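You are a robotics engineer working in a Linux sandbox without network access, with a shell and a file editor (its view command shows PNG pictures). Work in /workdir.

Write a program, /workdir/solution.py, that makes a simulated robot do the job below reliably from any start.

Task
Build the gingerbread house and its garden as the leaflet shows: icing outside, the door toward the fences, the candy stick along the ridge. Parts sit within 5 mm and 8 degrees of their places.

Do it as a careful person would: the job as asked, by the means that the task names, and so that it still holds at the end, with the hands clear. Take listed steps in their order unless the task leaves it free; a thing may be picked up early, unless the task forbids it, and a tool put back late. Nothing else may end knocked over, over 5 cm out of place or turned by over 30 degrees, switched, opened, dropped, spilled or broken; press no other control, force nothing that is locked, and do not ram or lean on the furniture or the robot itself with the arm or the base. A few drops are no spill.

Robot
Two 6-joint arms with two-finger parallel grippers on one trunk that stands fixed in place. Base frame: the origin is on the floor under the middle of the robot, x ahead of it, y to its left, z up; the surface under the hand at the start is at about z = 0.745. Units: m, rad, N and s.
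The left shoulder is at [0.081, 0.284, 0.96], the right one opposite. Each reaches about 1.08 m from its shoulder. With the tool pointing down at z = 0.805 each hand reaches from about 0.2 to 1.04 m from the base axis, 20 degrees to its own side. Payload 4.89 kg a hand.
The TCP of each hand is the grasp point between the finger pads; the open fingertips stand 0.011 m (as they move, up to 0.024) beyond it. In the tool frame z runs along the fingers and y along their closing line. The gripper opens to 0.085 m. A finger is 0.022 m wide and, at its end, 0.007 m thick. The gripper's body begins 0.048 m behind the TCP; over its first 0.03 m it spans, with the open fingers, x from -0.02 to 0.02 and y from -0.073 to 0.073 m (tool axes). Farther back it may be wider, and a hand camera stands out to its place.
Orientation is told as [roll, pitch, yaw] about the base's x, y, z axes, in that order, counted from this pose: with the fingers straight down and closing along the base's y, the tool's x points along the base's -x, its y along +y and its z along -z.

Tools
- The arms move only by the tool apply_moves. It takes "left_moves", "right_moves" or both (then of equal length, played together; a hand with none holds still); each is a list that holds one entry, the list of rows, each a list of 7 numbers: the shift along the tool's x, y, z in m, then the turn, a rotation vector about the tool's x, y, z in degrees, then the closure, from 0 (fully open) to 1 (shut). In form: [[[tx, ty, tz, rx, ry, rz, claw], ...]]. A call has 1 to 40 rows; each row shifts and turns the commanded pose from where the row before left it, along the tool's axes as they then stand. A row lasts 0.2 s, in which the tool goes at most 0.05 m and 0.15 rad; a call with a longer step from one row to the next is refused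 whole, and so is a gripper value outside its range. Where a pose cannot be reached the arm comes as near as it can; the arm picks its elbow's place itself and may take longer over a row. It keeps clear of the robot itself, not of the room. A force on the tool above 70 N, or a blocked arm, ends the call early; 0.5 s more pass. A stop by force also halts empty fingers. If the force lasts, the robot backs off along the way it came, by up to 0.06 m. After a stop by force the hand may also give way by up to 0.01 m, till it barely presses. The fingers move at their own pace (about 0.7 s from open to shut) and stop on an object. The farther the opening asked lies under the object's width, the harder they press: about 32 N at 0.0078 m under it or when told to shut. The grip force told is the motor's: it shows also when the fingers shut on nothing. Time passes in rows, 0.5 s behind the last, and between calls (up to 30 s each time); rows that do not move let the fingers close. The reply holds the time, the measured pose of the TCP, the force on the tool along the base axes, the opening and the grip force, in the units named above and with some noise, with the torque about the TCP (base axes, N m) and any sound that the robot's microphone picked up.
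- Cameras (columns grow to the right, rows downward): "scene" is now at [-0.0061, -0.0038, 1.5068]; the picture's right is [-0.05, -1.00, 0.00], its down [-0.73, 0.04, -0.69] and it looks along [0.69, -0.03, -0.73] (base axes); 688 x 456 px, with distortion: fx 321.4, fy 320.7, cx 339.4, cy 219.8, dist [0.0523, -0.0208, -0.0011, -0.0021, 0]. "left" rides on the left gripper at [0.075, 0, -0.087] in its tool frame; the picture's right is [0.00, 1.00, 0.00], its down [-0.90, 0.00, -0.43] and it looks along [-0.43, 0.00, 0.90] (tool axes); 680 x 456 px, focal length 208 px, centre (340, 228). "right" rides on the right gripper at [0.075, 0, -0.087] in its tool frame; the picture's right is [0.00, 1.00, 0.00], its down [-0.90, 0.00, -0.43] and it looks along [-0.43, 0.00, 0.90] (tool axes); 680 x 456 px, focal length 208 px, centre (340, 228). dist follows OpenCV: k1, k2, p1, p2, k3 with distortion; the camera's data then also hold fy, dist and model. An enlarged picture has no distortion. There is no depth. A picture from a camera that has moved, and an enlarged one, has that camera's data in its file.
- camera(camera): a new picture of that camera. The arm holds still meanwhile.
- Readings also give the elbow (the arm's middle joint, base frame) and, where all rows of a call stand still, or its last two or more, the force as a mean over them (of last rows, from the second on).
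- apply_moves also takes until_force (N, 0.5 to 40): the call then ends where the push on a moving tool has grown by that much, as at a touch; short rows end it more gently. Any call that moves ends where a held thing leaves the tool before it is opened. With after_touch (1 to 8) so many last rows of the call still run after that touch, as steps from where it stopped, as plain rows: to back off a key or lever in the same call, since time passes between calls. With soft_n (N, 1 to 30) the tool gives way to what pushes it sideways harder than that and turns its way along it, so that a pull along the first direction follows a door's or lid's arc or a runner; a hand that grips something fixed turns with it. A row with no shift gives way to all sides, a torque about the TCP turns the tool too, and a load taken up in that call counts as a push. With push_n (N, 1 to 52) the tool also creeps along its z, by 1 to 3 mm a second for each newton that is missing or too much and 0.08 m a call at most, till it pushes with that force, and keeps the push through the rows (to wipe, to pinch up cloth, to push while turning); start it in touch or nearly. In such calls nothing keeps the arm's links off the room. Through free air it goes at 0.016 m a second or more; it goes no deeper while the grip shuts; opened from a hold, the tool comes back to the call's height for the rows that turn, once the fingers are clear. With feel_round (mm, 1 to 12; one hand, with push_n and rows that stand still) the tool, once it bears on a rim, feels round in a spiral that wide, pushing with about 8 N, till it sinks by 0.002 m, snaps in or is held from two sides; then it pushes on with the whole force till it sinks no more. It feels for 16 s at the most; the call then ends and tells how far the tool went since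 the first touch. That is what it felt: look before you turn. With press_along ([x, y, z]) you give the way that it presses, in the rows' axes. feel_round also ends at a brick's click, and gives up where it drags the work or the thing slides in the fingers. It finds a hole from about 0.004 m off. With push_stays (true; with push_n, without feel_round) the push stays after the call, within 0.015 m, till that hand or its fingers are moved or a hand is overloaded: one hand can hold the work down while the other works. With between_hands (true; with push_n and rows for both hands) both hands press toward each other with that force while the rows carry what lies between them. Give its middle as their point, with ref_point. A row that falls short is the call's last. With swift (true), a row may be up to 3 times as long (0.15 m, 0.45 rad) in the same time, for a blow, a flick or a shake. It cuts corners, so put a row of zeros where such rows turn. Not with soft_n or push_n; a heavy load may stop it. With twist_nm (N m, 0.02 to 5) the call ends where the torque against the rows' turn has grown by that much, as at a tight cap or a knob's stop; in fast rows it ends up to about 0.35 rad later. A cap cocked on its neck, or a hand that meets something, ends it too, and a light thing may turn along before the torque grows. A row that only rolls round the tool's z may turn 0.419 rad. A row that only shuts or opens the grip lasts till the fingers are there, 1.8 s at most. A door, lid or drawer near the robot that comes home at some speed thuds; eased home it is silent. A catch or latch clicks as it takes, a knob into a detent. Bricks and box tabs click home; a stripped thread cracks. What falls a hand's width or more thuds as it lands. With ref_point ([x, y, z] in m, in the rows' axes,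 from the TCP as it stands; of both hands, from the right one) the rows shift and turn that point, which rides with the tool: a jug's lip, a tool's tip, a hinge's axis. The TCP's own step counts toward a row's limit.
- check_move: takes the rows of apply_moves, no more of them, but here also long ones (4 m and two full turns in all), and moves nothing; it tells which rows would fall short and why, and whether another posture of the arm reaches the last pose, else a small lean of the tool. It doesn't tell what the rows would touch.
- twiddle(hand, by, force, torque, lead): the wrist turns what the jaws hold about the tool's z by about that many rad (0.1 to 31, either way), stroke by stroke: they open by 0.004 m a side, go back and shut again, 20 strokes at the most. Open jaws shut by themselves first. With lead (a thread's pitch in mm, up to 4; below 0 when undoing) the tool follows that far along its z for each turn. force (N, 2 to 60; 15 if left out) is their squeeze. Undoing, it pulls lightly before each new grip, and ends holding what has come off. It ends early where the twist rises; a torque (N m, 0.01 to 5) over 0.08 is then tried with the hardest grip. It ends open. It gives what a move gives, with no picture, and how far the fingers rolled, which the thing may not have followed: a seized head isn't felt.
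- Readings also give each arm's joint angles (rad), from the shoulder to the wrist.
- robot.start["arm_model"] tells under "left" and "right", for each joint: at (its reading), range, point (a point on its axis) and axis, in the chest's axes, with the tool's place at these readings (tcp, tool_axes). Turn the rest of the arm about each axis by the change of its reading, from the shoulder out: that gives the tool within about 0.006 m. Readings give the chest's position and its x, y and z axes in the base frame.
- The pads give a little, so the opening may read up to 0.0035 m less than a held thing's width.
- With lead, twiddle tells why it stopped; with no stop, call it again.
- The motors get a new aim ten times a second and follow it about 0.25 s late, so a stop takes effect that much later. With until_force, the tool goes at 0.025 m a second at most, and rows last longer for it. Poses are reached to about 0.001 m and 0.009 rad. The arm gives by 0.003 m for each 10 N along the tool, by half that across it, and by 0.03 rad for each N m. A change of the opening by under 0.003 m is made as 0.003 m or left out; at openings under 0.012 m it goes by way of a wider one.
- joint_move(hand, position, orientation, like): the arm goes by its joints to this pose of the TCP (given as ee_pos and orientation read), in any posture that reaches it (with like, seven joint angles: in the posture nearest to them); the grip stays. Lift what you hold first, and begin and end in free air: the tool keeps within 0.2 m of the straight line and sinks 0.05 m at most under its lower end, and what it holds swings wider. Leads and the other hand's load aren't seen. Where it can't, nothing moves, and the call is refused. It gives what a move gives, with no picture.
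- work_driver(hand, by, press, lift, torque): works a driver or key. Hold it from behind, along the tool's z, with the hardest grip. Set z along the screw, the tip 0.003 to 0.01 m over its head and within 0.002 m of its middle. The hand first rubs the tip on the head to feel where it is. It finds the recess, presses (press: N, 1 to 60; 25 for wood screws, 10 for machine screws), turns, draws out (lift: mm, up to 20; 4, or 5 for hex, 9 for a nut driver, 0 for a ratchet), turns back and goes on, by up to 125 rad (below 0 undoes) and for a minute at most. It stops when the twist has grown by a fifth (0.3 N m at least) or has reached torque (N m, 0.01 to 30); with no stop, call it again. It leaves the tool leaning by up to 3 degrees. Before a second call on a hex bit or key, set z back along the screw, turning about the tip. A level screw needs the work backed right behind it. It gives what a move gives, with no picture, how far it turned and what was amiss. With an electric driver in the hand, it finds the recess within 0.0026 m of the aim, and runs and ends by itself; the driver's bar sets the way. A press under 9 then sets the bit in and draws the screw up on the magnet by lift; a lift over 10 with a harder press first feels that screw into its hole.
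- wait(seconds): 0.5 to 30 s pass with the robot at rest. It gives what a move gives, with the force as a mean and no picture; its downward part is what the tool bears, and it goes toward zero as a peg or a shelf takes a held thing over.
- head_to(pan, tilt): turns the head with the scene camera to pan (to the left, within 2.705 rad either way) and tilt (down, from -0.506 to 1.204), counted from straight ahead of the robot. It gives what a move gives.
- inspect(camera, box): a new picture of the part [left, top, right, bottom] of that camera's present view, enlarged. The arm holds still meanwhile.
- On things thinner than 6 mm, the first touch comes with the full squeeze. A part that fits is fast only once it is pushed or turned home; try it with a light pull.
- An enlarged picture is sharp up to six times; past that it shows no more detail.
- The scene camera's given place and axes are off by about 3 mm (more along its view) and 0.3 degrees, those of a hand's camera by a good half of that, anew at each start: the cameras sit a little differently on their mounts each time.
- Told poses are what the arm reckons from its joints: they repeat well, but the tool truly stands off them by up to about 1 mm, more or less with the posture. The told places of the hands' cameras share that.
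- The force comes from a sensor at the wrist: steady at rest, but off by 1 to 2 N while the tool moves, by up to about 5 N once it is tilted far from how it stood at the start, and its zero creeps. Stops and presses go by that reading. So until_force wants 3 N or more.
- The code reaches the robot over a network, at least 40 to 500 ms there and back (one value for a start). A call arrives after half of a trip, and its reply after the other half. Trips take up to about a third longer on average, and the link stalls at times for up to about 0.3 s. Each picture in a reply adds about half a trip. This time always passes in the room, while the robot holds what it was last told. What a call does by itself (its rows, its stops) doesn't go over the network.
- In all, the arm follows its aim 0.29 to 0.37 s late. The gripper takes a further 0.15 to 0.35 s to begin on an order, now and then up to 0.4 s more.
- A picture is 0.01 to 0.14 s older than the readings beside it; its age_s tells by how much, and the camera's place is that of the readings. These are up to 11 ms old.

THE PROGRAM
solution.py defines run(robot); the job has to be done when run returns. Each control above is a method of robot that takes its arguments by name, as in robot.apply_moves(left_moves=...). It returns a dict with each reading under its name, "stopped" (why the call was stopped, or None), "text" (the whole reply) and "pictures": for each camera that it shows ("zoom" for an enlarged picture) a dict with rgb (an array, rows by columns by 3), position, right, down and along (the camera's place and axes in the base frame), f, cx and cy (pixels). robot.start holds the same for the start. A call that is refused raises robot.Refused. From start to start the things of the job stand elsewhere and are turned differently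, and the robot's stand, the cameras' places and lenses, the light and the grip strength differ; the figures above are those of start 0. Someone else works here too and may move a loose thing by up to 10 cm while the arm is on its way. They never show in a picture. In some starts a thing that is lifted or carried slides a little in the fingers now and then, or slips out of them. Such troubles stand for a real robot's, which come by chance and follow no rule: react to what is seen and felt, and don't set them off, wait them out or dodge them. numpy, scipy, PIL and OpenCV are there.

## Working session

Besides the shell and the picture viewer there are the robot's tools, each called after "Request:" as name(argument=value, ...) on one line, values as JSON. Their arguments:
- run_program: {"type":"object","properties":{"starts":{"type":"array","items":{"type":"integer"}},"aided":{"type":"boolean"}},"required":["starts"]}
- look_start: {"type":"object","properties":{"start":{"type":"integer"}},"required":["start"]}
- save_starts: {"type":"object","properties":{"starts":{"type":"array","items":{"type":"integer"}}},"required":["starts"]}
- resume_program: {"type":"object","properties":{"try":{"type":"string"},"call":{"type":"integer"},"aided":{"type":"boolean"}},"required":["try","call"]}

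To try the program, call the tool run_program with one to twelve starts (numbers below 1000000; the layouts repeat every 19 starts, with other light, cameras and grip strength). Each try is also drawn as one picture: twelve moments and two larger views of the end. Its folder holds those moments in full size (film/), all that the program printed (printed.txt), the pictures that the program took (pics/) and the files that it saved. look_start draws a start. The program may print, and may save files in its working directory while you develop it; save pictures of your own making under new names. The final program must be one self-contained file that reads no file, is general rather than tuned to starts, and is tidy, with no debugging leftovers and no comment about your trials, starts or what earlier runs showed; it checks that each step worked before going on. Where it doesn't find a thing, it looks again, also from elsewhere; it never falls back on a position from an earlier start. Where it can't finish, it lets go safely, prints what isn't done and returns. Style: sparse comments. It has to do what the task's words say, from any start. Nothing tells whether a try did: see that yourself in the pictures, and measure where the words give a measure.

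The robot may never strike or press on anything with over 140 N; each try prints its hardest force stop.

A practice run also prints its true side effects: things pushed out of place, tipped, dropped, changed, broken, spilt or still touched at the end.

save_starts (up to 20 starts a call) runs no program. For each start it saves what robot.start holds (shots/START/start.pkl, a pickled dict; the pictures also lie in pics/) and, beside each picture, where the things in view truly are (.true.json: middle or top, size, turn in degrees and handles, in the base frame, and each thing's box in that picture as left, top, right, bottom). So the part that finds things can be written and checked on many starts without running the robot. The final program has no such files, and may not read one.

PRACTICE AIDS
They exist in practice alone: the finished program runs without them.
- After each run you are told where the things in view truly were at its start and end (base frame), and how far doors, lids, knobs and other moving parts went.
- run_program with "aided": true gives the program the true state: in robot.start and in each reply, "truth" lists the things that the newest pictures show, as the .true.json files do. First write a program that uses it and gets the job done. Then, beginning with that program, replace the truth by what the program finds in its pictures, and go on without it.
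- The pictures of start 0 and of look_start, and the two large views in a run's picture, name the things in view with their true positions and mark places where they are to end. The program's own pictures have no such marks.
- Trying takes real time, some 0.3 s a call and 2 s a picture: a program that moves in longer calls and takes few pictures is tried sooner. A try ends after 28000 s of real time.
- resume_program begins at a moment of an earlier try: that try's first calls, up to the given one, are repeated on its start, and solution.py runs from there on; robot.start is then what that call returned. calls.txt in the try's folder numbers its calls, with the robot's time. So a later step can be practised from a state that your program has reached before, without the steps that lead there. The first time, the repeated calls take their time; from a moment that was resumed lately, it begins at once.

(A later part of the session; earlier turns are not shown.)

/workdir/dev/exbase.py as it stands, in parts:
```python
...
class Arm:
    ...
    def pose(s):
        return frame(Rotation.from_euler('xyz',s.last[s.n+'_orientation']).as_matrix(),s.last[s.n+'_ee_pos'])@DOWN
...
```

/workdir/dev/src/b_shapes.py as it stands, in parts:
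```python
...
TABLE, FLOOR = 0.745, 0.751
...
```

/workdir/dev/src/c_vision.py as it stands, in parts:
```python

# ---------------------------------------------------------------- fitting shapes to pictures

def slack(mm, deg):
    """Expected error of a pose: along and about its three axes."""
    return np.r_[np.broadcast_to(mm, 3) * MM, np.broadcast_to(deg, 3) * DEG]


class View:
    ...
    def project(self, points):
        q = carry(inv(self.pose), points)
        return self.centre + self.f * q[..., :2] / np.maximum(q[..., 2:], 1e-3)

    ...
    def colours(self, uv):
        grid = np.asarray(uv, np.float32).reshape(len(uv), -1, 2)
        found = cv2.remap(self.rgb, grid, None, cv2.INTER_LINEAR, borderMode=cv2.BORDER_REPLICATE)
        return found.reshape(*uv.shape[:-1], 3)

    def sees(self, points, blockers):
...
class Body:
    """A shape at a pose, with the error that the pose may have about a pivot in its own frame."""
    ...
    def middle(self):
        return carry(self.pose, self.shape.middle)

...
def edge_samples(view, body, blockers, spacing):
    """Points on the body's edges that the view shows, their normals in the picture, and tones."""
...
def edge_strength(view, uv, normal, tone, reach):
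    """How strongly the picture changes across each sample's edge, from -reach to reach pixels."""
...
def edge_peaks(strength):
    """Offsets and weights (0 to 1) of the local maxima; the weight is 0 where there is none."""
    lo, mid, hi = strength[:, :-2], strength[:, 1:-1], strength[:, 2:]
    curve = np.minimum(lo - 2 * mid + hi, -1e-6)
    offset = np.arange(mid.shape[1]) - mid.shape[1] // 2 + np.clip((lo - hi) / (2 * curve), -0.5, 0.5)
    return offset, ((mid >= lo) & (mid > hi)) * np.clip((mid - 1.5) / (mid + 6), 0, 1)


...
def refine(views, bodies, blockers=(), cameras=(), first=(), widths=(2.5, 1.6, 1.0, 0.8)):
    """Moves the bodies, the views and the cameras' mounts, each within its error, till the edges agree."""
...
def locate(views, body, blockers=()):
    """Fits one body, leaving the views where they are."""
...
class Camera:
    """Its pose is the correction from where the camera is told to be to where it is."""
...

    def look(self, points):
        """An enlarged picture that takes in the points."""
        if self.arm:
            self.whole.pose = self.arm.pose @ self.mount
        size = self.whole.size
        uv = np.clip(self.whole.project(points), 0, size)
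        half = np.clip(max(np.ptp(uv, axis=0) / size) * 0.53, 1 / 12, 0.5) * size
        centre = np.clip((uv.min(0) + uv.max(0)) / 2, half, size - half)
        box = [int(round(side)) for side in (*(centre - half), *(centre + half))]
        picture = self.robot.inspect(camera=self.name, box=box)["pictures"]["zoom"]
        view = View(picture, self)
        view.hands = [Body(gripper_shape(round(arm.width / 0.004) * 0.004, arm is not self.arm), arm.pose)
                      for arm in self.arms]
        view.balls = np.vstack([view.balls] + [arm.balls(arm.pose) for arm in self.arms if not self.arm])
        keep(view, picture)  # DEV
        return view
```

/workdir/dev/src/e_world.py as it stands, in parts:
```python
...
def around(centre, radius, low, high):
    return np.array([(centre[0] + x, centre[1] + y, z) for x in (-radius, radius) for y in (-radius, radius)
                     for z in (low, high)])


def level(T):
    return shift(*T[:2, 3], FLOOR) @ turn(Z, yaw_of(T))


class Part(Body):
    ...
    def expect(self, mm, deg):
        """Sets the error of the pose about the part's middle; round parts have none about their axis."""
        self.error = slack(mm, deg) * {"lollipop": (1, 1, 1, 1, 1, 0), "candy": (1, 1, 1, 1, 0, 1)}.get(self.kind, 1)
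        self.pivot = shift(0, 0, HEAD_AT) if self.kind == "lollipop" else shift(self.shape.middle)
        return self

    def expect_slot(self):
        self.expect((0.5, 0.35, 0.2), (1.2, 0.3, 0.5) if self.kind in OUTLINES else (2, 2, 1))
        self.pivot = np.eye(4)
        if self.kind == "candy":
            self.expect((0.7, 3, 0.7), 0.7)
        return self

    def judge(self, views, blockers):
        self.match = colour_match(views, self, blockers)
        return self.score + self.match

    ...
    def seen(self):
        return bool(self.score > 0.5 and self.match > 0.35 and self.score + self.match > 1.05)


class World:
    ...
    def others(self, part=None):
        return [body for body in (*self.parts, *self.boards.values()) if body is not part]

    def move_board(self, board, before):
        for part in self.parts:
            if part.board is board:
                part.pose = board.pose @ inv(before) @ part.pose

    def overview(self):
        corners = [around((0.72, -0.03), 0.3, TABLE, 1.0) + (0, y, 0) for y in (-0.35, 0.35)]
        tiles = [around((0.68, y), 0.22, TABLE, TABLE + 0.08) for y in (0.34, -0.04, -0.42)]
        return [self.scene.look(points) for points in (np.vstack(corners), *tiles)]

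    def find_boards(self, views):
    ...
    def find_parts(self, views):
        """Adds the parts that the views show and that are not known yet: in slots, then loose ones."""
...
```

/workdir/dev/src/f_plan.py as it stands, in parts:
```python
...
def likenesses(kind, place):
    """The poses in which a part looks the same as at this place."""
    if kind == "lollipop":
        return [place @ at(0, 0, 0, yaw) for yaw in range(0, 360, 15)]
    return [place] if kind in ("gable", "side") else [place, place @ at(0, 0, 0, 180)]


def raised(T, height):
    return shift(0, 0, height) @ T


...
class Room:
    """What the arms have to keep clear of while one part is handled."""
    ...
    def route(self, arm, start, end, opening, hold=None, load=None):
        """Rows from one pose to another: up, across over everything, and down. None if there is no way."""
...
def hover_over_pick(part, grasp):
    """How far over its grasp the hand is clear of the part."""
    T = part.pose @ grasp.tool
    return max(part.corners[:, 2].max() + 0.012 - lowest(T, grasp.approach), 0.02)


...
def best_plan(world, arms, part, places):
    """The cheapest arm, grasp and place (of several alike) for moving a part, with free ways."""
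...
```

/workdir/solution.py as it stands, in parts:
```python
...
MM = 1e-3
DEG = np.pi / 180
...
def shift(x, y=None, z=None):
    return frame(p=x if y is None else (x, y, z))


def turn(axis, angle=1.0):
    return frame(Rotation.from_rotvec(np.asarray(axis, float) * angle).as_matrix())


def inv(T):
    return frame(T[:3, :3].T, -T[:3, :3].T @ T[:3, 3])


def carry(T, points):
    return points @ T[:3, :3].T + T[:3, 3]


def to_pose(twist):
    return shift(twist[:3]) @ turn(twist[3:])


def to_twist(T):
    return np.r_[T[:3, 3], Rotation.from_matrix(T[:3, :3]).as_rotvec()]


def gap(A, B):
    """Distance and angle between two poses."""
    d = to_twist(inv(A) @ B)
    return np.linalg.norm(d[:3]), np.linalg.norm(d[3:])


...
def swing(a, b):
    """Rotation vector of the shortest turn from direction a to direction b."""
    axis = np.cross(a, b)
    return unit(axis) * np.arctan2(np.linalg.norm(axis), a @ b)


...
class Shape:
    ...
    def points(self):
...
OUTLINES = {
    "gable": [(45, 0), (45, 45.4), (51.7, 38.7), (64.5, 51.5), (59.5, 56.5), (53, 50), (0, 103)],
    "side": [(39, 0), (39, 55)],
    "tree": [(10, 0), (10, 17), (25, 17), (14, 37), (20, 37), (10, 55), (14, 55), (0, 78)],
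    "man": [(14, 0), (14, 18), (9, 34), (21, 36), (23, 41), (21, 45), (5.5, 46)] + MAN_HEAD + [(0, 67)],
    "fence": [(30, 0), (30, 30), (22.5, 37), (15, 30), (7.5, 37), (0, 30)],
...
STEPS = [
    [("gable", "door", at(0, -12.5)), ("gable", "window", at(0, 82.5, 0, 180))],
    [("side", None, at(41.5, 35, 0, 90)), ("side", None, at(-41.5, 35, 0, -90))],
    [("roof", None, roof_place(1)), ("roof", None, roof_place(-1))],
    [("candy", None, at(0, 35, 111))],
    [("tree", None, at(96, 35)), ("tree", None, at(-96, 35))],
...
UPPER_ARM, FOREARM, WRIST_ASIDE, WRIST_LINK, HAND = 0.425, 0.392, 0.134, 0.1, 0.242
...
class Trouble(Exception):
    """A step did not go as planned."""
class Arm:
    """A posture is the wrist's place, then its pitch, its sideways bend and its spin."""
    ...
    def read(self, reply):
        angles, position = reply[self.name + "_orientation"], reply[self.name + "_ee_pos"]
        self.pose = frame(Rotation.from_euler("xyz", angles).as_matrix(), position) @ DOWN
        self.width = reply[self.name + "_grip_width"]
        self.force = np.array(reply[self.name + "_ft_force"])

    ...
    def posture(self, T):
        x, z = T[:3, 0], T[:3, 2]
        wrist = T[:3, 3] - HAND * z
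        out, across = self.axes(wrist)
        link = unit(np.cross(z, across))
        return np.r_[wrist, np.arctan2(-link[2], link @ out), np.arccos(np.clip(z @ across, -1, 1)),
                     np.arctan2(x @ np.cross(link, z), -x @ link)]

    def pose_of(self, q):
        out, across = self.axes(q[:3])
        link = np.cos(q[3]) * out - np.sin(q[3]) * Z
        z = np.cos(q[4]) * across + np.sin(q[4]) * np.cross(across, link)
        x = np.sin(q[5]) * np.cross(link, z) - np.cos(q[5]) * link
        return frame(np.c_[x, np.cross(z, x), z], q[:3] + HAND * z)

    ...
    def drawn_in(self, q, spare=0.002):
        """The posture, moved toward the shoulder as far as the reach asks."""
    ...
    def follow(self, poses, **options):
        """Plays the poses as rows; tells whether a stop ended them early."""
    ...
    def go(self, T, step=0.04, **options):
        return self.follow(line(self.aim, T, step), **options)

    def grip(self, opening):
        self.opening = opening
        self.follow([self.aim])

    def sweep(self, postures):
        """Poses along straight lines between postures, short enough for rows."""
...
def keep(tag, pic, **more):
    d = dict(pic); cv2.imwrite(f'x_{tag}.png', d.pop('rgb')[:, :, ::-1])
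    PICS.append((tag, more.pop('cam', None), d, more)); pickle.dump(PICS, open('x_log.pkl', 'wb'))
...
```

```bash
cd /workdir; cat > dev/src/g_build.py <<'E'


# ---------------------------------------------------------------- the work

class Builder:
    def __init__(self, robot):
        self.robot = robot
        self.arms = [Arm(robot, "left"), Arm(robot, "right")]
        self.cameras = {arm: Camera(robot, arm.name, robot.start["pictures"][arm.name], self.arms) for arm in self.arms}
        for arm in self.arms:
            arm.opening = 0.024
            arm.follow(arm.sweep([arm.posture(arm.aim), arm.posture(arm.home)]))
        robot.head_to(pan=0.0, tilt=0.85)
        self.scene = Camera(robot, "scene", robot.camera(camera="scene")["pictures"]["scene"], self.arms)
        self.world = World(self.scene)

    @property
    def base(self):
        return self.world.boards["base"]

    def travel(self, arm, T):
        if not np.array_equal(T, arm.home):
            self.park([other for other in self.arms if other is not arm])
        width = round(max(arm.width, arm.opening) / 0.002) * 0.002
        poses = Room(self.world, arm.load).route(arm, arm.aim, T, width, arm.hold, arm.load)
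        if poses is None:
            raise Trouble("no free way for the arm")
        if arm.follow(poses):
            raise Trouble("the arm was stopped on its way")

    def park(self, arms):
        for arm in arms:
            if gap(arm.aim, arm.home)[0] > 0.01:
                self.travel(arm, arm.home)

    def vantage(self, arm, target, height, spin):
        """A pose with the hand's camera about over the target, as near as the arm gets."""
        q = np.r_[target[:2], height + HAND, 0, np.pi / 2, spin * DEG]
        q[:2] -= 0.06 * arm.pose_of(q)[:2, 0]
        return arm.pose_of(arm.drawn_in(q, 0.01))

    def calibrate(self):
        """Finds the boards, and how the cameras truly sit, from views with the wrists turned."""
        world, scene = self.world, self.scene
        views = world.overview()
        world.find_boards(views)
        if len(world.boards) < 3:
            raise Trouble("the base and the two boards were not all found")
        views, boards = views[1:], list(world.boards.values())

        def adopt(true):
            change = level(true) @ inv(self.base.pose)
            scene.pose = inv(views[0].told) @ change @ views[0].told @ scene.pose
            for body in (*boards, *views[:3], *world.parts, world.leaflet):
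                body.pose = change @ body.pose
            for board in boards:
                board.pose, board.error = level(board.pose), slack((1.5, 1.5, 0), (0, 0, 0.4))

        adopt(self.base.pose)
        scene.balance(views, self.base)
        refine(views, boards, cameras=[scene])
        world.find_parts(views)
        for arm in self.arms:
            camera, own = self.cameras[arm], []
            for height, spin in ((0.93, -100), (1.02, 0), (0.93, 100)):
                self.travel(arm, self.vantage(arm, self.base.middle, height, spin))
                own.append(camera.look(self.base.corners))
            camera.balance(own, self.base)
            fits = [locate([view], Body(self.base.shape, self.base.pose, slack((5, 5, 2), (0.2, 0.2, 0.6)))) for view in own]
            note('calib', [(fmt(f.pose), round(f.score, 2)) for f in fits])  # DEV
            if min(fit.score for fit in fits) < 0.5:
                raise Trouble("the hand's camera did not find the base")
            if arm is self.arms[0]:
                adopt(self.base.pose @ to_pose(np.mean([to_twist(inv(self.base.pose) @ fit.pose) for fit in fits], 0)))
            views += own
            refine(views, [self.base], world.others(self.base), [scene, *self.cameras.values()], widths=(5, 3, 2, 1.3, 0.8))
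            note('calib', fmt(self.base.pose), self.base.score, fmt(scene.pose), fmt(camera.pose), [fmt(inv(v.told @ v.camera.pose) @ v.pose) for v in own])  # DEV
        show('calib', views[3:], [self.base])  # DEV
        world.parts = []
        self.survey()

    def survey(self):
        """Looks over the table with the arms aside."""
        self.park(self.arms)
        world = self.world
        views = world.overview()
        for board in world.boards.values():
            world.check_board(views[1:], board, 2)
        world.find_parts(views[1:])
        show('survey', views[1:], world.others())  # DEV

    def views_of(self, arm, points, wide=0.0):
        centre, low, high = points.mean(0), TABLE, points[:, 2].max()
        near = np.vstack([points, around(centre, 0.05, low, low + 0.016)])
        return [self.cameras[arm].look(np.vstack([near, around(centre, wide, low, low)])), self.scene.look(near)]

    def fetch(self, plan):
        arm, part, grasp, world = plan.arm, plan.part, plan.grasp, self.world
        arm.opening = grasp.approach
        self.travel(arm, raised(part.pose @ grasp.tool, hover_over_pick(part, grasp)))
        views = self.views_of(arm, part.corners, 0.08)
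        if part.board:
            world.check_board(views, part.board, 1.2)
            part.expect_slot()
        else:
            part.expect(1.5, 2)
        locate(views, part, world.others(part)).judge(views, world.others(part))
        note('fetch', part.kind, fmt(part.pose), round(part.score, 2), round(part.match, 2), part.count, part.spread / slack(1, 1))  # DEV
        show('fetch_' + part.kind, views, [part] + [part.board] * bool(part.board), world.others())  # DEV
        if not part.seen:
            raise Trouble("the part is not where it was")
        T = part.pose @ grasp.tool
        arm.go(raised(T, arm.aim[2, 3] - T[2, 3]))
        if arm.go(T, 0.005, until_force=7):
            raise Trouble("the fingers met something")
        arm.grip(grasp.squeeze)
        if not grasp.width - 0.004 < arm.width < grasp.width + 0.002:
            raise Trouble("the grip missed")
        arm.load, arm.hold, part.board = part, inv(arm.pose) @ part.pose, None
        note('hold', fmt(arm.hold @ grasp.tool))  # DEV
        nominal = inv(grasp.tool)
        centre = carry(arm.hold, carry(grasp.tool, np.array([0, 0, 0.014])))
        arm.hold = shift(0, -arm.hold[1, 3] + nominal[1, 3], 0) @ arm.hold if part.kind not in OUTLINES else squared(arm.hold)
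        arm.go(raised(arm.aim, 0.016), 0.004)

    def sight(self, arm, place):
        """Measures the held part and the base in the same pictures; gives the place in the world."""
        part, world = arm.load, self.world
        part.pose = arm.pose @ arm.hold
        views = self.views_of(arm, np.vstack([part.corners, carry(self.base.pose @ place, part.shape.corners)]), 0.09)
        world.check_board(views, self.base, 1.0)
        part.pivot = inv(arm.hold) @ shift(0, 0, 0.014)
        part.error = slack((1.5, 0.25, 1.5), (0.3, 2.0, 0.3) if part.kind in OUTLINES else (2, 3, 2))
        locate(views, part, world.others(part))
        before = self.base.pose
        part.error, self.base.error = part.error * 0.5, slack((0.5, 0.5, 0), (0, 0, 0.2))
        refine(views, [part, self.base], world.others(part), widths=(1.3, 0.8))
        world.move_board(self.base, before)
        part.judge(views, world.others(part))
        hold = inv(arm.pose) @ part.pose
        note('sight', part.kind, 'slide', fmt(inv(arm.hold) @ hold), round(part.score, 2), round(part.match, 2), part.count, part.spread / slack(1, 1), 'base', fmt(self.base.pose), round(self.base.score, 2), [fmt(inv(v.told @ v.camera.pose) @ v.pose) for v in views])  # DEV
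        show('sight_' + part.kind, views, [part, self.base], world.others())  # DEV
        if not part.seen:
            raise Trouble("the part is not in the hand as it was")
        arm.hold = hold
        return self.base.pose @ place

    def put(self, plan):
        arm, part, grasp = plan.arm, plan.part, plan.grasp
        place, rise = inv(self.base.pose) @ plan.place, HOVER.get(part.kind, 0.016)
        self.travel(arm, raised(plan.place @ inv(arm.hold), rise))
        goal = self.sight(arm, place)
        off = lambda: fmt(inv(goal) @ arm.pose @ arm.hold)  # DEV
        height = lambda: (arm.pose @ arm.hold)[2, 3] - goal[2, 3]
        if part.kind in HOVER:
            arm.go(raised(goal @ inv(arm.hold), 0.006), 0.004)
            arm.go(raised(goal @ inv(arm.hold), -0.001), 0.002, until_force=3)
            note('laid', off())  # DEV
        else:
            arm.go(raised(goal @ inv(arm.hold), 0.0125), 0.004)
            note('over', off())  # DEV
            arm.go(raised(arm.aim, -0.014), 0.003, until_force=4)
            note('down', off())  # DEV
            if height() > 0.007:
                arm.follow([arm.aim] * 2, push_n=10, feel_round=3, press_along=[float(c) for c in -arm.aim[2, :3]])
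                note('felt', off(), arm.reply['text'][-400:])  # DEV
            if height() > 0.001:
                arm.go(raised(arm.aim, -height() - 0.003), 0.002, until_force=10)
                note('pushed', off())  # DEV
        part.pose, part.board, part.goal = goal, self.base, place
        arm.load = arm.hold = None
        arm.grip(grasp.release)
        arm.go(arm.pose_of(arm.drawn_in(arm.posture(raised(arm.aim, hover_over_pick(part, grasp))))), 0.01)
        views = self.views_of(arm, part.corners, 0.09)
        self.world.check_board(views, self.base, 1.0)
        locate(views, part.expect(1.5, 2), self.world.others(part)).judge(views, self.world.others(part))
        note('placed', part.kind, fmt(inv(self.base.pose @ place) @ part.pose), round(part.score, 2), round(part.match, 2))  # DEV
        show('placed_' + part.kind, views, [part, self.base], self.world.others())  # DEV

    def build(self):
        self.calibrate()
        for step in STEPS:
            for kind, mark, place in step:
                c = [p for p in self.world.parts if p.kind == kind and p.goal is None]
                if mark: c = [max(c, key=lambda p: p.middle[0] * (1 if mark == 'window' else -1))]
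                plans = [best_plan(self.world, self.arms, p, likenesses(kind, self.base.pose @ place)) for p in c]
                plan = min([p for p in plans if p], key=lambda p: p.cost, default=None)
                note('PLAN', kind, plan and (plan.arm.name, plan.cost, fmt(plan.grasp.tool)))
                if plan:
                    self.fetch(plan)
                    self.put(plan)
        self.park(self.arms)


def squared(hold):
    """A plate's pose in the tool once the pads have closed flat on it."""
    hold = turn(swing(hold[:3, 1], np.sign(hold[1, 1]) * Y)) @ hold
    return shift(0, -hold[1, 3], 0) @ hold


def run(robot):
    try:
        Builder(Recorder(robot)).build()
    except Trouble as e:
        note('TROUBLE', e)
E
python3 - <<'E'
f='/workdir/dev/src/e_world.py'; s=open(f).read()
s=s.replace('''    def overview(self):''','''    def check_board(self, views, board, mm):
        before, board.error = board.pose, slack((mm, mm, 0), (0, 0, mm * 0.3))
        locate(views, board, self.others(board))
        note('  board', fmt(inv(before) @ board.pose)[[0, 1, 5]], round(board.score, 2), board.count)  # DEV
        if board.score < 0.5:
            board.pose = before
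            raise Trouble("a board is not where it was")
        self.move_board(board, before)

    def overview(self):''')
s=s.replace("self.score > 0.5 and self.match > 0.35 and self.score + self.match > 1.05","self.score > 0.45 and self.match > 0.25 and self.score + self.match > 1.0")
open(f,'w').write(s)
f='/workdir/dev/src/c_vision.py'; s=open(f).read()
s=s.replace('''    def look(self, points):''','''    def balance(self, views, base):
        """Scales the colours so that the base's top is the same white for every camera."""
        top = carry(base.pose, np.mgrid[-0.11:0.11:0.01, -0.09:0.09:0.01, 0.01:0.011].reshape(3, -1).T)
        rgb = np.vstack([view.colours(view.project(top))[view.sees(top, [])] for view in views])
        cast = np.percentile(rgb, 65, axis=0).astype(np.float32) / 215
        self.cast = self.cast * cast
        for view in views:
            view.rgb /= cast

    def look(self, points):''')
s=s.replace("        keep(view, picture)  # DEV\n","")
open(f,'w').write(s)
E
cat > dev/devlib.py <<'E'


import pickle, time, os
T0 = time.time()
def note(*a):
    with np.printoptions(precision=2, suppress=True, linewidth=250, legacy='1.25'):
        print(*a, file=open('log.txt', 'a'))
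def fmt(T):
    d = to_twist(T); return np.r_[d[:3] / MM, d[3:] / DEG]
def log(arm, options):
    r = arm.reply
    extra = [(k, v) for k, v in r.items() if not k.startswith(('left_', 'right_', 'left j', 'right j', 'chest', 'head')) and k not in ('t', 'text', 'stopped', 'pictures', 'truth')]
    note('    #%d' % Recorder.n, r['t'], arm.name[0], arm.pose[:3, 3] / MM, 'F', arm.force, 'w %.1f' % (arm.width / MM), 'g', r[arm.name + '_grip_force'], options or '', (r['stopped'] or '')[:110].replace('the force on the tool changed by as much as was asked', 'TOUCH').split('; the command')[0], extra or '')
def show(tag, views, bodies, blockers=()):
    ims = []
    for view in views:
        im = view.rgb[:, :, ::-1].clip(0, 255).astype(np.uint8).copy()
        for b in bodies:
            _, uv, n, t = edge_samples(view, b, [*bodies, *blockers], 6)
            if not len(uv): continue
            off, w = edge_peaks(edge_strength(view, uv, n, t, 4))
            for p, o in zip(uv.round().astype(int), ((w > 0.12) & (abs(off) < 1.5)).any(1)):
                cv2.circle(im, (int(p[0]), int(p[1])), 1, (0, 255, 0) if o else (255, 0, 255), -1)
        ims.append(cv2.resize(im, (680, 456)))
    ims += [ims[0] * 0] * (len(ims) % 2)
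    cv2.imwrite('s%03d_%s.jpg' % (Recorder.n, tag), np.vstack([np.hstack(ims[k:k + 2]) for k in range(0, len(ims), 2)]))
class Recorder:
    n = 0
    def __init__(s, robot):
        s.r = robot; s.start = robot.start; s.Refused = robot.Refused; s.f = None if os.environ.get('REPLAY') else open('calls.pkl', 'wb'); s.dump('start', {}, robot.start)
    def dump(s, name, kw, reply):
        if not s.f: return
        r = dict(reply); r['pictures'] = {k: {**p, 'rgb': cv2.imencode('.jpg', p['rgb'], [1, 95, cv2.IMWRITE_JPEG_SAMPLING_FACTOR, cv2.IMWRITE_JPEG_SAMPLING_FACTOR_444])[1]} for k, p in (r.get('pictures') or {}).items()}
        pickle.dump((name, kw, r), s.f); s.f.flush()
    def __getattr__(s, name):
        def call(**kw):
            reply = getattr(s.r, name)(**kw); Recorder.n += 1; s.dump(name, kw, reply); return reply
        return call
E
cat > dev/mk.sh <<'E'
cd /workdir; cat dev/src/*.py dev/devlib.py $1 > solution.py; python3 -c "import solution"
E
sh dev/mk.sh
```

```text
(no output)
```

Request:
run_program(starts=[5])

```text
start 5: the program ran to its end; ended at 370 s after 176 calls; force stops 0; side effects: none; picture: runs/011_start5/film.png
truly, at the start (base frame, m): slotted house base middle [0.623, 0.012, 0.753], turned 177.0 degrees; door gable middle [0.706, 0.41, 0.802], turned -87.0 degrees; window gable middle [0.771, 0.413, 0.802], turned -87.0 degrees; gingerbread side middle [0.641, 0.407, 0.778], turned -87.0 degrees; gingerbread side middle [0.576, 0.404, 0.778], turned -87.0 degrees; gingerbread tree middle [0.777, 0.278, 0.79], turned -87.0 degrees; gingerbread tree middle [0.712, 0.275, 0.79], turned -87.0 degrees; red lollipop middle [0.674, 0.173, 0.756], turned -154.0 degrees; red lollipop middle [0.515,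 0.209, 0.756], turned 85.0 degrees; gingerbread man middle [0.647, 0.272, 0.784], turned -87.0 degrees; gingerbread fence middle [0.573, -0.213, 0.769], turned -83.0 degrees; gingerbread fence middle [0.585, -0.317, 0.769], turned -83.0 degrees; gingerbread roof middle [0.705, -0.18, 0.761], turned -83.0 degrees; gingerbread roof middle [0.717, -0.284, 0.761], turned -83.0 degrees; candy stick middle [0.725, -0.359, 0.765], turned -83.0 degrees; roof board middle [0.669, -0.262, 0.755], turned -83.0 degrees
truly, at the end (base frame, m): slotted house base middle [0.622, 0.011, 0.753], turned 177.0 degrees; door gable middle [0.622, 0.024, 0.8], turned 177.0 degrees; window gable middle [0.617, -0.071, 0.8], turned -3.0 degrees; gingerbread side middle [0.662, -0.026, 0.776], turned 87.0 degrees; gingerbread side middle [0.578, -0.021, 0.776], turned -93.0 degrees; gingerbread tree middle [0.524, -0.018, 0.788], turned 177.0 degrees; gingerbread tree middle [0.715, -0.029, 0.788], turned 177.0 degrees; red lollipop middle [0.674, 0.173, 0.756], turned -154.0 degrees; red lollipop middle [0.515, 0.209, 0.756], turned 85.0 degrees; gingerbread man middle [0.647, 0.272, 0.784], turned -87.0 degrees; gingerbread fence middle [0.573, -0.213, 0.769], turned -83.0 degrees; gingerbread fence middle [0.585, -0.317, 0.769], turned -83.0 degrees; gingerbread roof middle [0.585, -0.02, 0.833], turned -3.0 degrees; gingerbread roof middle [0.654, -0.025, 0.833], turned 177.0 degrees; candy stick middle [0.62, -0.024, 0.858], turned 177.0 degrees; roof board middle [0.669, -0.262, 0.755], turned -83.0 degrees
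```

```bash
cd /workdir; grep -v '^    #\|^slot' runs/011_start5/log.txt | cut -c1-330 | head -90
```

```text
board base [625.99   8.54 741.54   0.     0.   176.61] [1.   0.49 0.31 0.37]
board rack [674.74 355.44 741.82  -0.     0.   -87.18] [0.99 0.51 0.23 0.31 0.17 0.16]
board tray [ 670.04 -265.07  744.77   -0.      0.    -83.35] [0.21 0.22 1.   0.74 0.69 0.61]
leaflet [886.74  62.55 751.    -0.    -0.   -95.13] 0.9479166666666666
loose roof [ 864.25 -402.44  754.25] [ 0.01 -0.01  1.  ] 0.25 0.18 184
loose roof [ 717.11 -286.08  762.57] [0.01 0.01 1.  ] 0.75 0.77 306
loose roof [ 705.22 -181.97  762.55] [0.01 0.01 1.  ] 0.8 0.77 283
loose lollipop [517.39 206.38 756.85] [ 0.99 -0.08 -0.1 ] 0.95 0.8 78
loose lollipop [678.28 171.33 754.34] [-0.52  0.85  0.03] 0.97 0.72 60
calib [(array([623.19,  11.69, 751.61,   0.17,   0.16, 176.63]), 1.0), (array([623.39,  11.2 , 751.34,   0.09,  -0.05, 176.59]), 1.0), (array([623.1 ,  10.79, 751.19,  -0.01,   0.04, 176.62]), 1.0)]
calib [623.2   11.2  751.     0.     0.   176.62] 1.0 [ 0.21 -1.09 -8.73  0.2  -0.17  0.1 ] [ 0.23 -0.91  0.03 -0.09 -0.06 -0.03] [array([ 0.  , -0.13,  0.14, -0.  , -0.01,  0.  ]), array([ 0.05,  0.05, -0.  , -0.01,  0.01, -0.  ]), array([-0.05,  0.06, -0.13,  0.01, -0.  , -0.  ])]
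calib [(array([621.8 ,  11.39, 748.3 ,  -0.09,  -0.03, 176.73]), 1.0), (array([623.46,  11.97, 748.41,  -0.03,   0.15, 176.71]), 1.0), (array([623.99,  10.78, 748.42,   0.36,   0.12, 176.75]), 1.0)]
calib [623.11  11.27 751.     0.     0.   176.67] 1.0 [ 0.48 -0.44 -8.64  0.23 -0.19  0.07] [-1.68  0.4  -2.76 -0.01  0.14  0.14] [array([-0.05, -0.08, -0.11,  0.02, -0.01, -0.  ]), array([ 0.01,  0.04,  0.03, -0.01,  0.01, -0.  ]), array([ 0.02,  0.05,  0.05, -0.  ,  0.01,  0.01])]
  board [ 0.01 -0.09  0.  ] 1.0 534
  board [-0.15 -0.6   0.05] 0.75 956
  board [-0.21 -1.04  0.02] 0.83 592
loose roof [ 865.63 -402.79  756.16] [-0.01 -0.01  1.  ] 0.24 0.25 199
loose roof [ 716.08 -283.83  762.59] [0.   0.01 1.  ] 0.74 0.77 306
loose roof [ 703.87 -179.57  762.61] [0.   0.01 1.  ] 0.79 0.76 283
loose lollipop [514.62 208.8  756.87] [ 0.99 -0.07 -0.1 ] 0.95 0.8 78
loose lollipop [676.01 174.18 754.34] [-0.52  0.85  0.03] 0.92 0.74 60
PLAN gable ('left', 1.52894341779508e-05, array([  0.  ,   0.  ,  97.25,   0.  , 180.  ,   0.  ]))
  board [-0.05  1.1  -0.09] 0.86 950
fetch gable [705.76 409.63 750.98   0.04   0.06 -87.27] 0.82 0.78 373 [0.29 0.26 0.19 0.18 0.15 0.11]
hold [-0.58  0.05  1.37  0.01 -0.06  0.06]
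  board [-0.04  0.12  0.  ] 1.0 1109
sight gable slide [-0.08  0.2  -0.39 -0.17 -0.1  -0.12] 0.52 0.74 242 [0.37 0.11 0.48 0.11 0.52 0.1 ] base [623.14  11.45 751.     0.     0.   176.67] 1.0 [array([-0.2 , -0.09,  0.26,  0.01, -0.02, -0.01]), array([-0.01, -0.04,  0.  ,  0.01, -0.  ,  0.01])]
over [-0.8  -0.14 13.89  0.06  0.02  0.02]
down [-0.31 -0.01  7.69  0.06 -0.04  0.02]
felt [ 2.28  0.81 -1.28 -0.    1.62 -0.27] 0.3301, 1.361]
left joints allow a turn about the tool's z of: [0.175, -5.76]
the left tool went since the first touch: [-0.0055, -0.0003, 0.0012]
chest position: [0.0, 0.0, 0.9599]
chest axes: [[1.0, 0.0, 0.0], [0.0, 1.0, 0.0], [0.0, 0.0, 1.0]]
head pan, tilt: [0.002, 0.85]
stopped in row 2 (left hand): it sank and bears again, or is held from two sides; the commanded pose is now the measured one
  board [1.   0.47 0.01] 0.98 1184
placed gable [ 0.55  0.57 -2.26 -0.1  -0.23  0.23] 0.81 0.79
PLAN gable ('left', 4.935990805143068e-07, array([  0.  ,   0.  ,  97.25,   0.  , 180.  ,   0.  ]))
  board [-0.08  0.13  0.02] 0.94 1012
fetch gable [770.7  412.92 750.99   0.02   0.1  -87.18] 0.84 0.77 367 [0.29 0.26 0.19 0.17 0.16 0.11]
hold [ 0.61 -0.48 -0.34  0.16 -0.2  -0.03]
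  board [-0.18 -0.36 -0.01] 1.0 650
sight gable slide [-1.46 -0.08 -0.38  0.04  0.63  0.14] 0.52 0.62 241 [0.38 0.11 0.59 0.12 0.56 0.11] base [622.33  11.59 751.     0.     0.   176.68] 1.0 [array([ 0.09, -0.02, -0.16, -0.02,  0.03,  0.  ]), array([-0.07, -0.07,  0.06,  0.02, -0.03,  0.  ])]
over [ 1.52  0.04 12.49  0.21  0.08 -0.03]
down [ 0.73 -0.3   8.29  0.09  0.08 -0.03]
felt [ 0.73  1.5  -2.91 -0.48 -0.26 -0.84] ht_grip_force: 0.1
right_joint angles: [-0.639, -0.339, 0.0, 2.007, 1.667, 1.569, -0.637]
right_elbow: [-0.0489, -0.3301, 1.361]
left joints allow a turn about the tool's z of: [3.491, -2.443]
the left tool went since the first touch: [-0.0007, 0.003, -0.0005]
chest position: [-0.0002, 0.0, 0.9599]
chest axes: [[1.0, 0.0, 0.0002], [0.0, 1.0, 0.0], [-0.0002, 0.0, 1.0]]
head pan, tilt: [0.002, 0.85]
  board [-0.07  0.61  0.1 ] 0.99 687
placed gable [-0.43 -0.07 -2.25 -0.13  0.37 -0.65] 0.78 0.61
PLAN side ('left', 1.782608327581362e-06, array([  0.  ,   0.  ,  59.25,   0.  , 180.  ,   0.  ]))
  board [0.1  0.08 0.02] 0.95 937
fetch side [575.99 403.59 750.96  -0.09   0.11 -87.18] 0.9 0.74 214 [0.37 0.31 0.19 0.39 0.24 0.15]
hold [-1.35  0.67 -4.01  0.24  0.01 -0.14]
  board [-0.29  0.34  0.04] 0.99 757
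sight side slide [ 0.55 -0.02 -2.46 -0.22 -0.23  0.  ] 0.56 0.71 172 [0.28 0.11 0.32 0.14 0.43 0.14] base [622.56  10.61 751.     0.     0.   176.82] 0.99 [array([-0.12, -0.09,  0.1 ,  0.  , -0.  ,  0.01]), array([ 0.04, -0.06, -0.08,  0.02,  0.01, -0.  ])]
over [-0.08 -0.29  8.2   0.01 -0.16 -0.21]
down [ 0.18 -0.27 -4.79  0.01 -0.21 -0.21]
  board [0.02 0.03 0.01] 0.99 784
placed side [-0.34 -0.01 -2.45  0.36  0.17 -0.11] 0.81 0.74
PLAN side ('left', 5.010562850368425e-06, array([  0.  ,   0.  ,  59.25,   0.  , 180.  ,   0.  ]))
  board [-0.07 -0.05 -0.02] 0.91 1650
fetch side [640.88 406.83 750.99  -0.11   0.1  -87.22] 0.89 0.73 216 [0.34 0.32 0.19 0.4  0.23 0.15]
hold [-0.25 -0.19  0.75  0.14  0.23  0.01]
  board [ 0.35 -0.47 -0.02] 0.96 690
sight side slide [-1.18  0.11 -0.46 -0.08 -0.32  0.11] 0.62 0.78 215 [0.26 0.11 0.27 0.15 0.31 0.13] base [622.31  11.07 751.     0.     0.   176.8 ] 0.97 [array([-0.09, -0.02,  0.02,  0.  , -0.01,  0.01]), array([-0.03, -0.07, -0.03,  0.02, -0.02, -0.01])]
over [ 0.43 -0.92 12.04 -0.2   0.14 -0.  ]
down [ 0.52 -0.81 -1.96 -0.2   0.14 -0.  ]
  board [0.22 0.03 0.  ] 0.97 713
placed side [ 0.25  0.98 -1.46  1.59 -0.04  0.02] 0.89 0.77
PLAN roof ('left', 1.653288276264375, array([   0.  ,    0.  ,   32.97,  127.28, -127.28,   -0.  ]))
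fetch roof [ 704.68 -180.09  751.      0.     -0.2    96.52] 0.78 0.87 491 [0.27 0.27 0.32 0.16 0.34 0.11]
hold [-0.49  0.01  0.03  0.12 -0.16  0.16]
  board [-0.04  0.24  0.01] 0.98 381
sight roof slide [ 1.57 -0.01 -1.29 -2.73 -4.43 -0.58] 0.63 0.89 308 [0.23 0.11 0.32 0.49 0.37 0.16] base [622.07  10.81 751.     0.     0.   176.82] 0.99 [array([ 0.13,  0.05, -0.16, -0.01,  0.01,  0.02]), array([ 0.02, -0.01, -0.05,  0.01, -0.  , -0.01])]
laid [ 0.58 -0.73 -0.47  0.02 -0.07  0.13]
  board [-0.15 -0.01 -0.01] 0.97 397
placed roof [ 1.75 -1.67 -1.13 -0.01 -0.14 -0.07] 0.76 0.83
PLAN roof ('right', 2.554440937292026, array([  0.  ,   0.  ,  32.97, 127.28, 127.28,   0.  ]))
fetch roof [ 717.24 -284.18  751.06   -0.14    0.44   96.67] 0.84 0.81 478 [0.27 0.27 0.33 0.17 0.32 0.12]
hold [-0.2  -0.29  0.37  0.18 -0.19  0.04]
  board [ 0.48  0.26 -0.04] 0.98 539
sight roof slide [ 0.35 -0.06 -0.36 -0.15 -0.42 -0.93] 0.58 0.82 382 [0.24 0.11 0.18 0.15 0.12 0.21] base [621.64  10.57 751.     0.     0.   176.77] 0.97 [array([-0.07, -0.01, -0.03, -0.  ,  0.01,  0.01]), array([ 0.02,  0.01, -0.03, -0.01,  0.01, -0.  ])]
laid [0.23 0.5  0.   0.05 0.14 0.01]
```

```bash
cd /workdir; grep -v '^slot\|^right_\|^chest\|^head\|^left' runs/011_start5/log.txt | grep -A200 'PLAN roof (.right' | grep -v '^    #' | cut -c1-170 | tail -42;  grep '^    #' runs/011_start5/log.txt | sed -n '10,45p' | cut -c1-190; ls runs/011_start5
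```

```text
PLAN roof ('right', 2.554440937292026, array([  0.  ,   0.  ,  32.97, 127.28, 127.28,   0.  ]))
fetch roof [ 717.24 -284.18  751.06   -0.14    0.44   96.67] 0.84 0.81 478 [0.27 0.27 0.33 0.17 0.32 0.12]
hold [-0.2  -0.29  0.37  0.18 -0.19  0.04]
  board [ 0.48  0.26 -0.04] 0.98 539
sight roof slide [ 0.35 -0.06 -0.36 -0.15 -0.42 -0.93] 0.58 0.82 382 [0.24 0.11 0.18 0.15 0.12 0.21] base [621.64  10.57 751.     0.     0.   176.77] 0.97 [array([-0.07, 
laid [0.23 0.5  0.   0.05 0.14 0.01]
  board [0.1  0.05 0.01] 0.98 590
placed roof [ 0.73  0.63 -1.28  0.11  0.55 -0.16] 0.68 0.81
PLAN candy ('right', 0.01609007480225918, array([   0.  ,    0.  ,   21.3 ,  127.28, -127.28,   -0.  ]))
  board [ 0.22  0.96 -0.18] 0.88 163
fetch candy [ 725.45 -359.75  765.27   -0.3     0.27  -83.34] 0.88 0.8 197 [0.25 0.38 0.49 0.37 0.   0.13]
hold [-0.51  0.1   0.43  0.34 -0.14  0.16]
  board [-0.23 -0.18  0.02] 0.98 623
sight candy slide [-0.27  1.04  0.15 -0.33  1.19  0.28] 0.66 0.74 223 [0.29 0.11 0.24 0.89 0.28 0.13] base [621.71  10.63 751.     0.     0.   176.8 ] 0.99 [array([-0.03,
laid [ 0.23 -0.94  0.23 -0.01  0.04 -0.07]
  board [-0.22 -0.14 -0.  ] 0.98 650
placed candy [ 0.06 -0.   -3.13 -0.2  -0.   -0.15] 0.76 0.8
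PLAN tree ('left', 0.00041130467963415834, array([  0.  ,   0.  ,  73.25,   0.  , 180.  ,   0.  ]))
  board [ 0.96 -0.09  0.  ] 0.89 837
fetch tree [777.4  277.6  751.01  -0.04   0.03 -87.18] 0.69 0.65 171 [0.36 0.28 0.19 0.27 0.24 0.42]
hold [-0.87 -0.49  0.63  0.21 -0.12 -0.03]
  board [-0.29 -0.05  0.03] 0.97 447
sight tree slide [-2.34  0.4  -0.03  0.06  1.38 -0.14] 0.52 0.86 118 [0.36 0.11 0.42 0.14 0.55 0.14] base [622.16  10.64 751.     0.     0.   176.82] 0.98 [array([ 0.11, 
over [-1.08 -0.38 12.06 -0.05  0.   -0.15]
down [-0.99 -0.03 -1.83  0.07  0.   -0.15]
  board [-0.01 -0.19 -0.  ] 0.95 488
placed tree [-1.79  0.41  0.29 -0.09  1.23  0.08] 0.74 0.98
PLAN tree ('left', 0.011086533997272933, array([  0.  ,   0.  ,  73.25,   0.  , 180.  ,   0.  ]))
  board [ 0.15 -0.04  0.01] 0.86 1233
fetch tree [712.48 274.29 751.02  -0.06   0.06 -87.19] 0.62 0.63 177 [0.36 0.28 0.19 0.27 0.24 0.41]
hold [-0.74 -1.26 -0.27  0.25 -0.    0.1 ]
  board [-0.59 -0.53 -0.04] 0.87 415
sight tree slide [-2.64  0.38  0.01  0.14  1.28 -0.09] 0.57 0.8 140 [0.37 0.11 0.42 0.14 0.55 0.15] base [622.98  12.36 751.     0.     0.   176.87] 0.44 [array([-0.01, -
over [-0.72 -0.61 10.06 -0.14  0.07 -0.09]
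down [-1.05 -0.62  9.67 -0.14  0.19 -0.09]
felt [-2.93  1.63 -2.15 -0.09  0.59 -0.03]  -0.33, 1.3611]
the left tool went since the first touch: [0.0016, -0.0024, -0.012]
stopped in row 2 (left hand): it sank and bears again, or is held from two sides; the commanded pose is now the measured one
  board [-1.8  -3.19  0.05] 0.41 470
TROUBLE a board is not where it was
    #22 57.8 r [ 419.8 -520.2 1080.3] F [0.4 0.6 0.2] w 23.5 g 0.0   
    #27 67.3 l [704.  410.1 890.8] F [-0.1 -0.1  0.4] w 24.3 g 0.1   
    #30 69.5 l [705.1 409.9 890.9] F [-0.3  0.3  0.1] w 24.3 g 0.0   
    #31 72.2 l [705.7 410.1 849.7] F [-0.2  0.   0.1] w 24.3 g 0.0 {'until_force': 7}  
    #32 73.9 l [705.7 410.1 849.6] F [ 0.  -0.3  0.2] w 6.5 g 25.0   
    #33 75.6 l [705.6 410.2 865.4] F [ 0.2  0.6 -0.9] w 6.5 g 25.0   
    #34 82.6 l [625.1  23.5 867.1] F [ 0.1  0.6 -0.1] w 6.5 g 24.7   
    #37 84.7 l [625.   24.6 863.9] F [ 0.6  0.1 -0.1] w 6.5 g 24.8   
    #38 86.4 l [624.6  24.5 857.7] F [ 0.3  0.4 -0.8] w 6.5 g 24.7 {'until_force': 4} stopped in row 4 (left hand): TOUCH [('stopped in row 4 (left hand)', "the force on the tool changed by 
    #39 96.9 l [619.1  23.9 848.7] F [1.  0.4 1.3] w 5.9 g 24.8 {'push_n': 10, 'feel_round': 3, 'press_along': [-0.0026768951318030046, -0.0030275126461667863, 0.999991834166475]} stopped in
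    #40 98.5 l [619.1  23.7 848.7] F [ 0.1  0.4 -0.7] w 15.9 g 0.1   
    #41 100.4 l [618.9  23.6 890.2] F [ 0.4  0.  -0.6] w 15.9 g 0.2   
    #44 106.6 l [770.6 413.  889.7] F [-0.1 -0.5  0.2] w 24.0 g 0.0   
    #47 108.7 l [771.5 412.2 889.7] F [-0.5 -0.3 -0.1] w 24.0 g 0.1   
    #48 111.4 l [771.4 412.2 848. ] F [ 0.  -0.3  0.1] w 24.0 g 0.0 {'until_force': 7}  
    #49 112.9 l [771.3 412.2 847.9] F [0. 0. 0.] w 6.5 g 24.8   
    #50 114.6 l [771.1 412.4 864.3] F [-0.3  0.1 -1.4] w 6.5 g 25.0   
    #51 121.8 l [619.1 -71.7 864.3] F [ 0.1 -0.1 -0.5] w 6.5 g 24.4   
    #54 123.9 l [620.2 -71.1 860.8] F [ 0.1 -0.1 -0.1] w 6.5 g 24.6   
    #55 125.5 l [619.4 -71.2 856.6] F [ 0.1 -0.3 -1. ] w 6.5 g 24.9 {'until_force': 4} stopped in row 4 (left hand): TOUCH [('stopped in row 4 (left hand)', "the force on the tool changed by
    #56 143.6 l [619.  -68.4 845.4] F [-1.2 -2.8  7.9] w 6.5 g 24.7 {'push_n': 10, 'feel_round': 3, 'press_along': [0.0074423449981072575, 0.0006066083445859338, 0.999972121375014]}  [('the 
    #57 145.5 l [619.  -68.5 845.4] F [ 0.   0.1 -0.1] w 15.9 g 0.1   
    #58 147.5 l [618.3 -67.7 883. ] F [-0.2  0.1 -0.6] w 15.9 g 0.0   
    #61 153.4 l [575.4 404.6 837.8] F [0.6 0.1 0.4] w 24.0 g 0.1   
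    #64 155.5 l [575.3 404.5 837.8] F [0.  0.2 0.3] w 24.0 g 0.1   
    #65 157.8 l [575.4 404.8 806.3] F [-0.3  0.1  0.3] w 24.0 g 0.1 {'until_force': 7}  
    #66 159.5 l [575.4 404.9 806.2] F [-0.3  0.   0.4] w 5.9 g 24.7   
    #67 161.4 l [575.3 404.5 822.3] F [ 0.  -0.1 -0.6] w 5.9 g 24.6   
    #68 167.2 l [578.8 -20.  818.1] F [ 0.1 -0.4 -0.1] w 5.9 g 24.9   
    #71 169.4 l [578.8 -20.1 816.9] F [ 0.5 -0.4  0.1] w 5.9 g 24.5   
    #72 171.6 l [578.8 -20.3 803.9] F [ 0.4 -0.4  0.4] w 5.9 g 24.9 {'until_force': 4} stopped in row 5 (left hand): TOUCH [('stopped in row 5 (left hand)', "the force on the tool changed by
    #73 173.1 l [578.8 -20.3 803.9] F [ 0.2 -0.2 -0.1] w 15.9 g 0.0   
    #74 174.8 l [578.8 -20.2 836. ] F [ 0.1  0.2 -0.2] w 15.9 g 0.1   
    #77 180.7 l [641.4 407.9 842.1] F [ 0.1 -0.1  0.5] w 24.0 g 0.0   
    #80 182.8 l [641.3 407.8 842.1] F [ 0.3 -0.1  0.2] w 24.0 g 0.0   
    #81 185.1 l [641.1 407.2 811. ] F [0.2 0.3 0.1] w 24.0 g 0.1 {'until_force': 7}  
calls.pkl
calls.txt
film
film.png
log.txt
pics
printed.txt
s021_calib.jpg
s026_survey.jpg
s029_fetch_gable.jpg
s036_sight_gable.jpg
s043_placed_gable.jpg
s046_fetch_gable.jpg
s053_sight_gable.jpg
s060_placed_gable.jpg
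s063_fetch_side.jpg
s070_sight_side.jpg
s076_placed_side.jpg
s079_fetch_side.jpg
s086_sight_side.jpg
s092_placed_side.jpg
s096_fetch_roof.jpg
s103_sight_roof.jpg
s109_placed_roof.jpg
s113_fetch_roof.jpg
s120_sight_roof.jpg
s126_placed_roof.jpg
s129_fetch_candy.jpg
s136_sight_candy.jpg
s142_placed_candy.jpg
s146_fetch_tree.jpg
s153_sight_tree.jpg
s159_placed_tree.jpg
s162_fetch_tree.jpg
s169_sight_tree.jpg
solution.py
```

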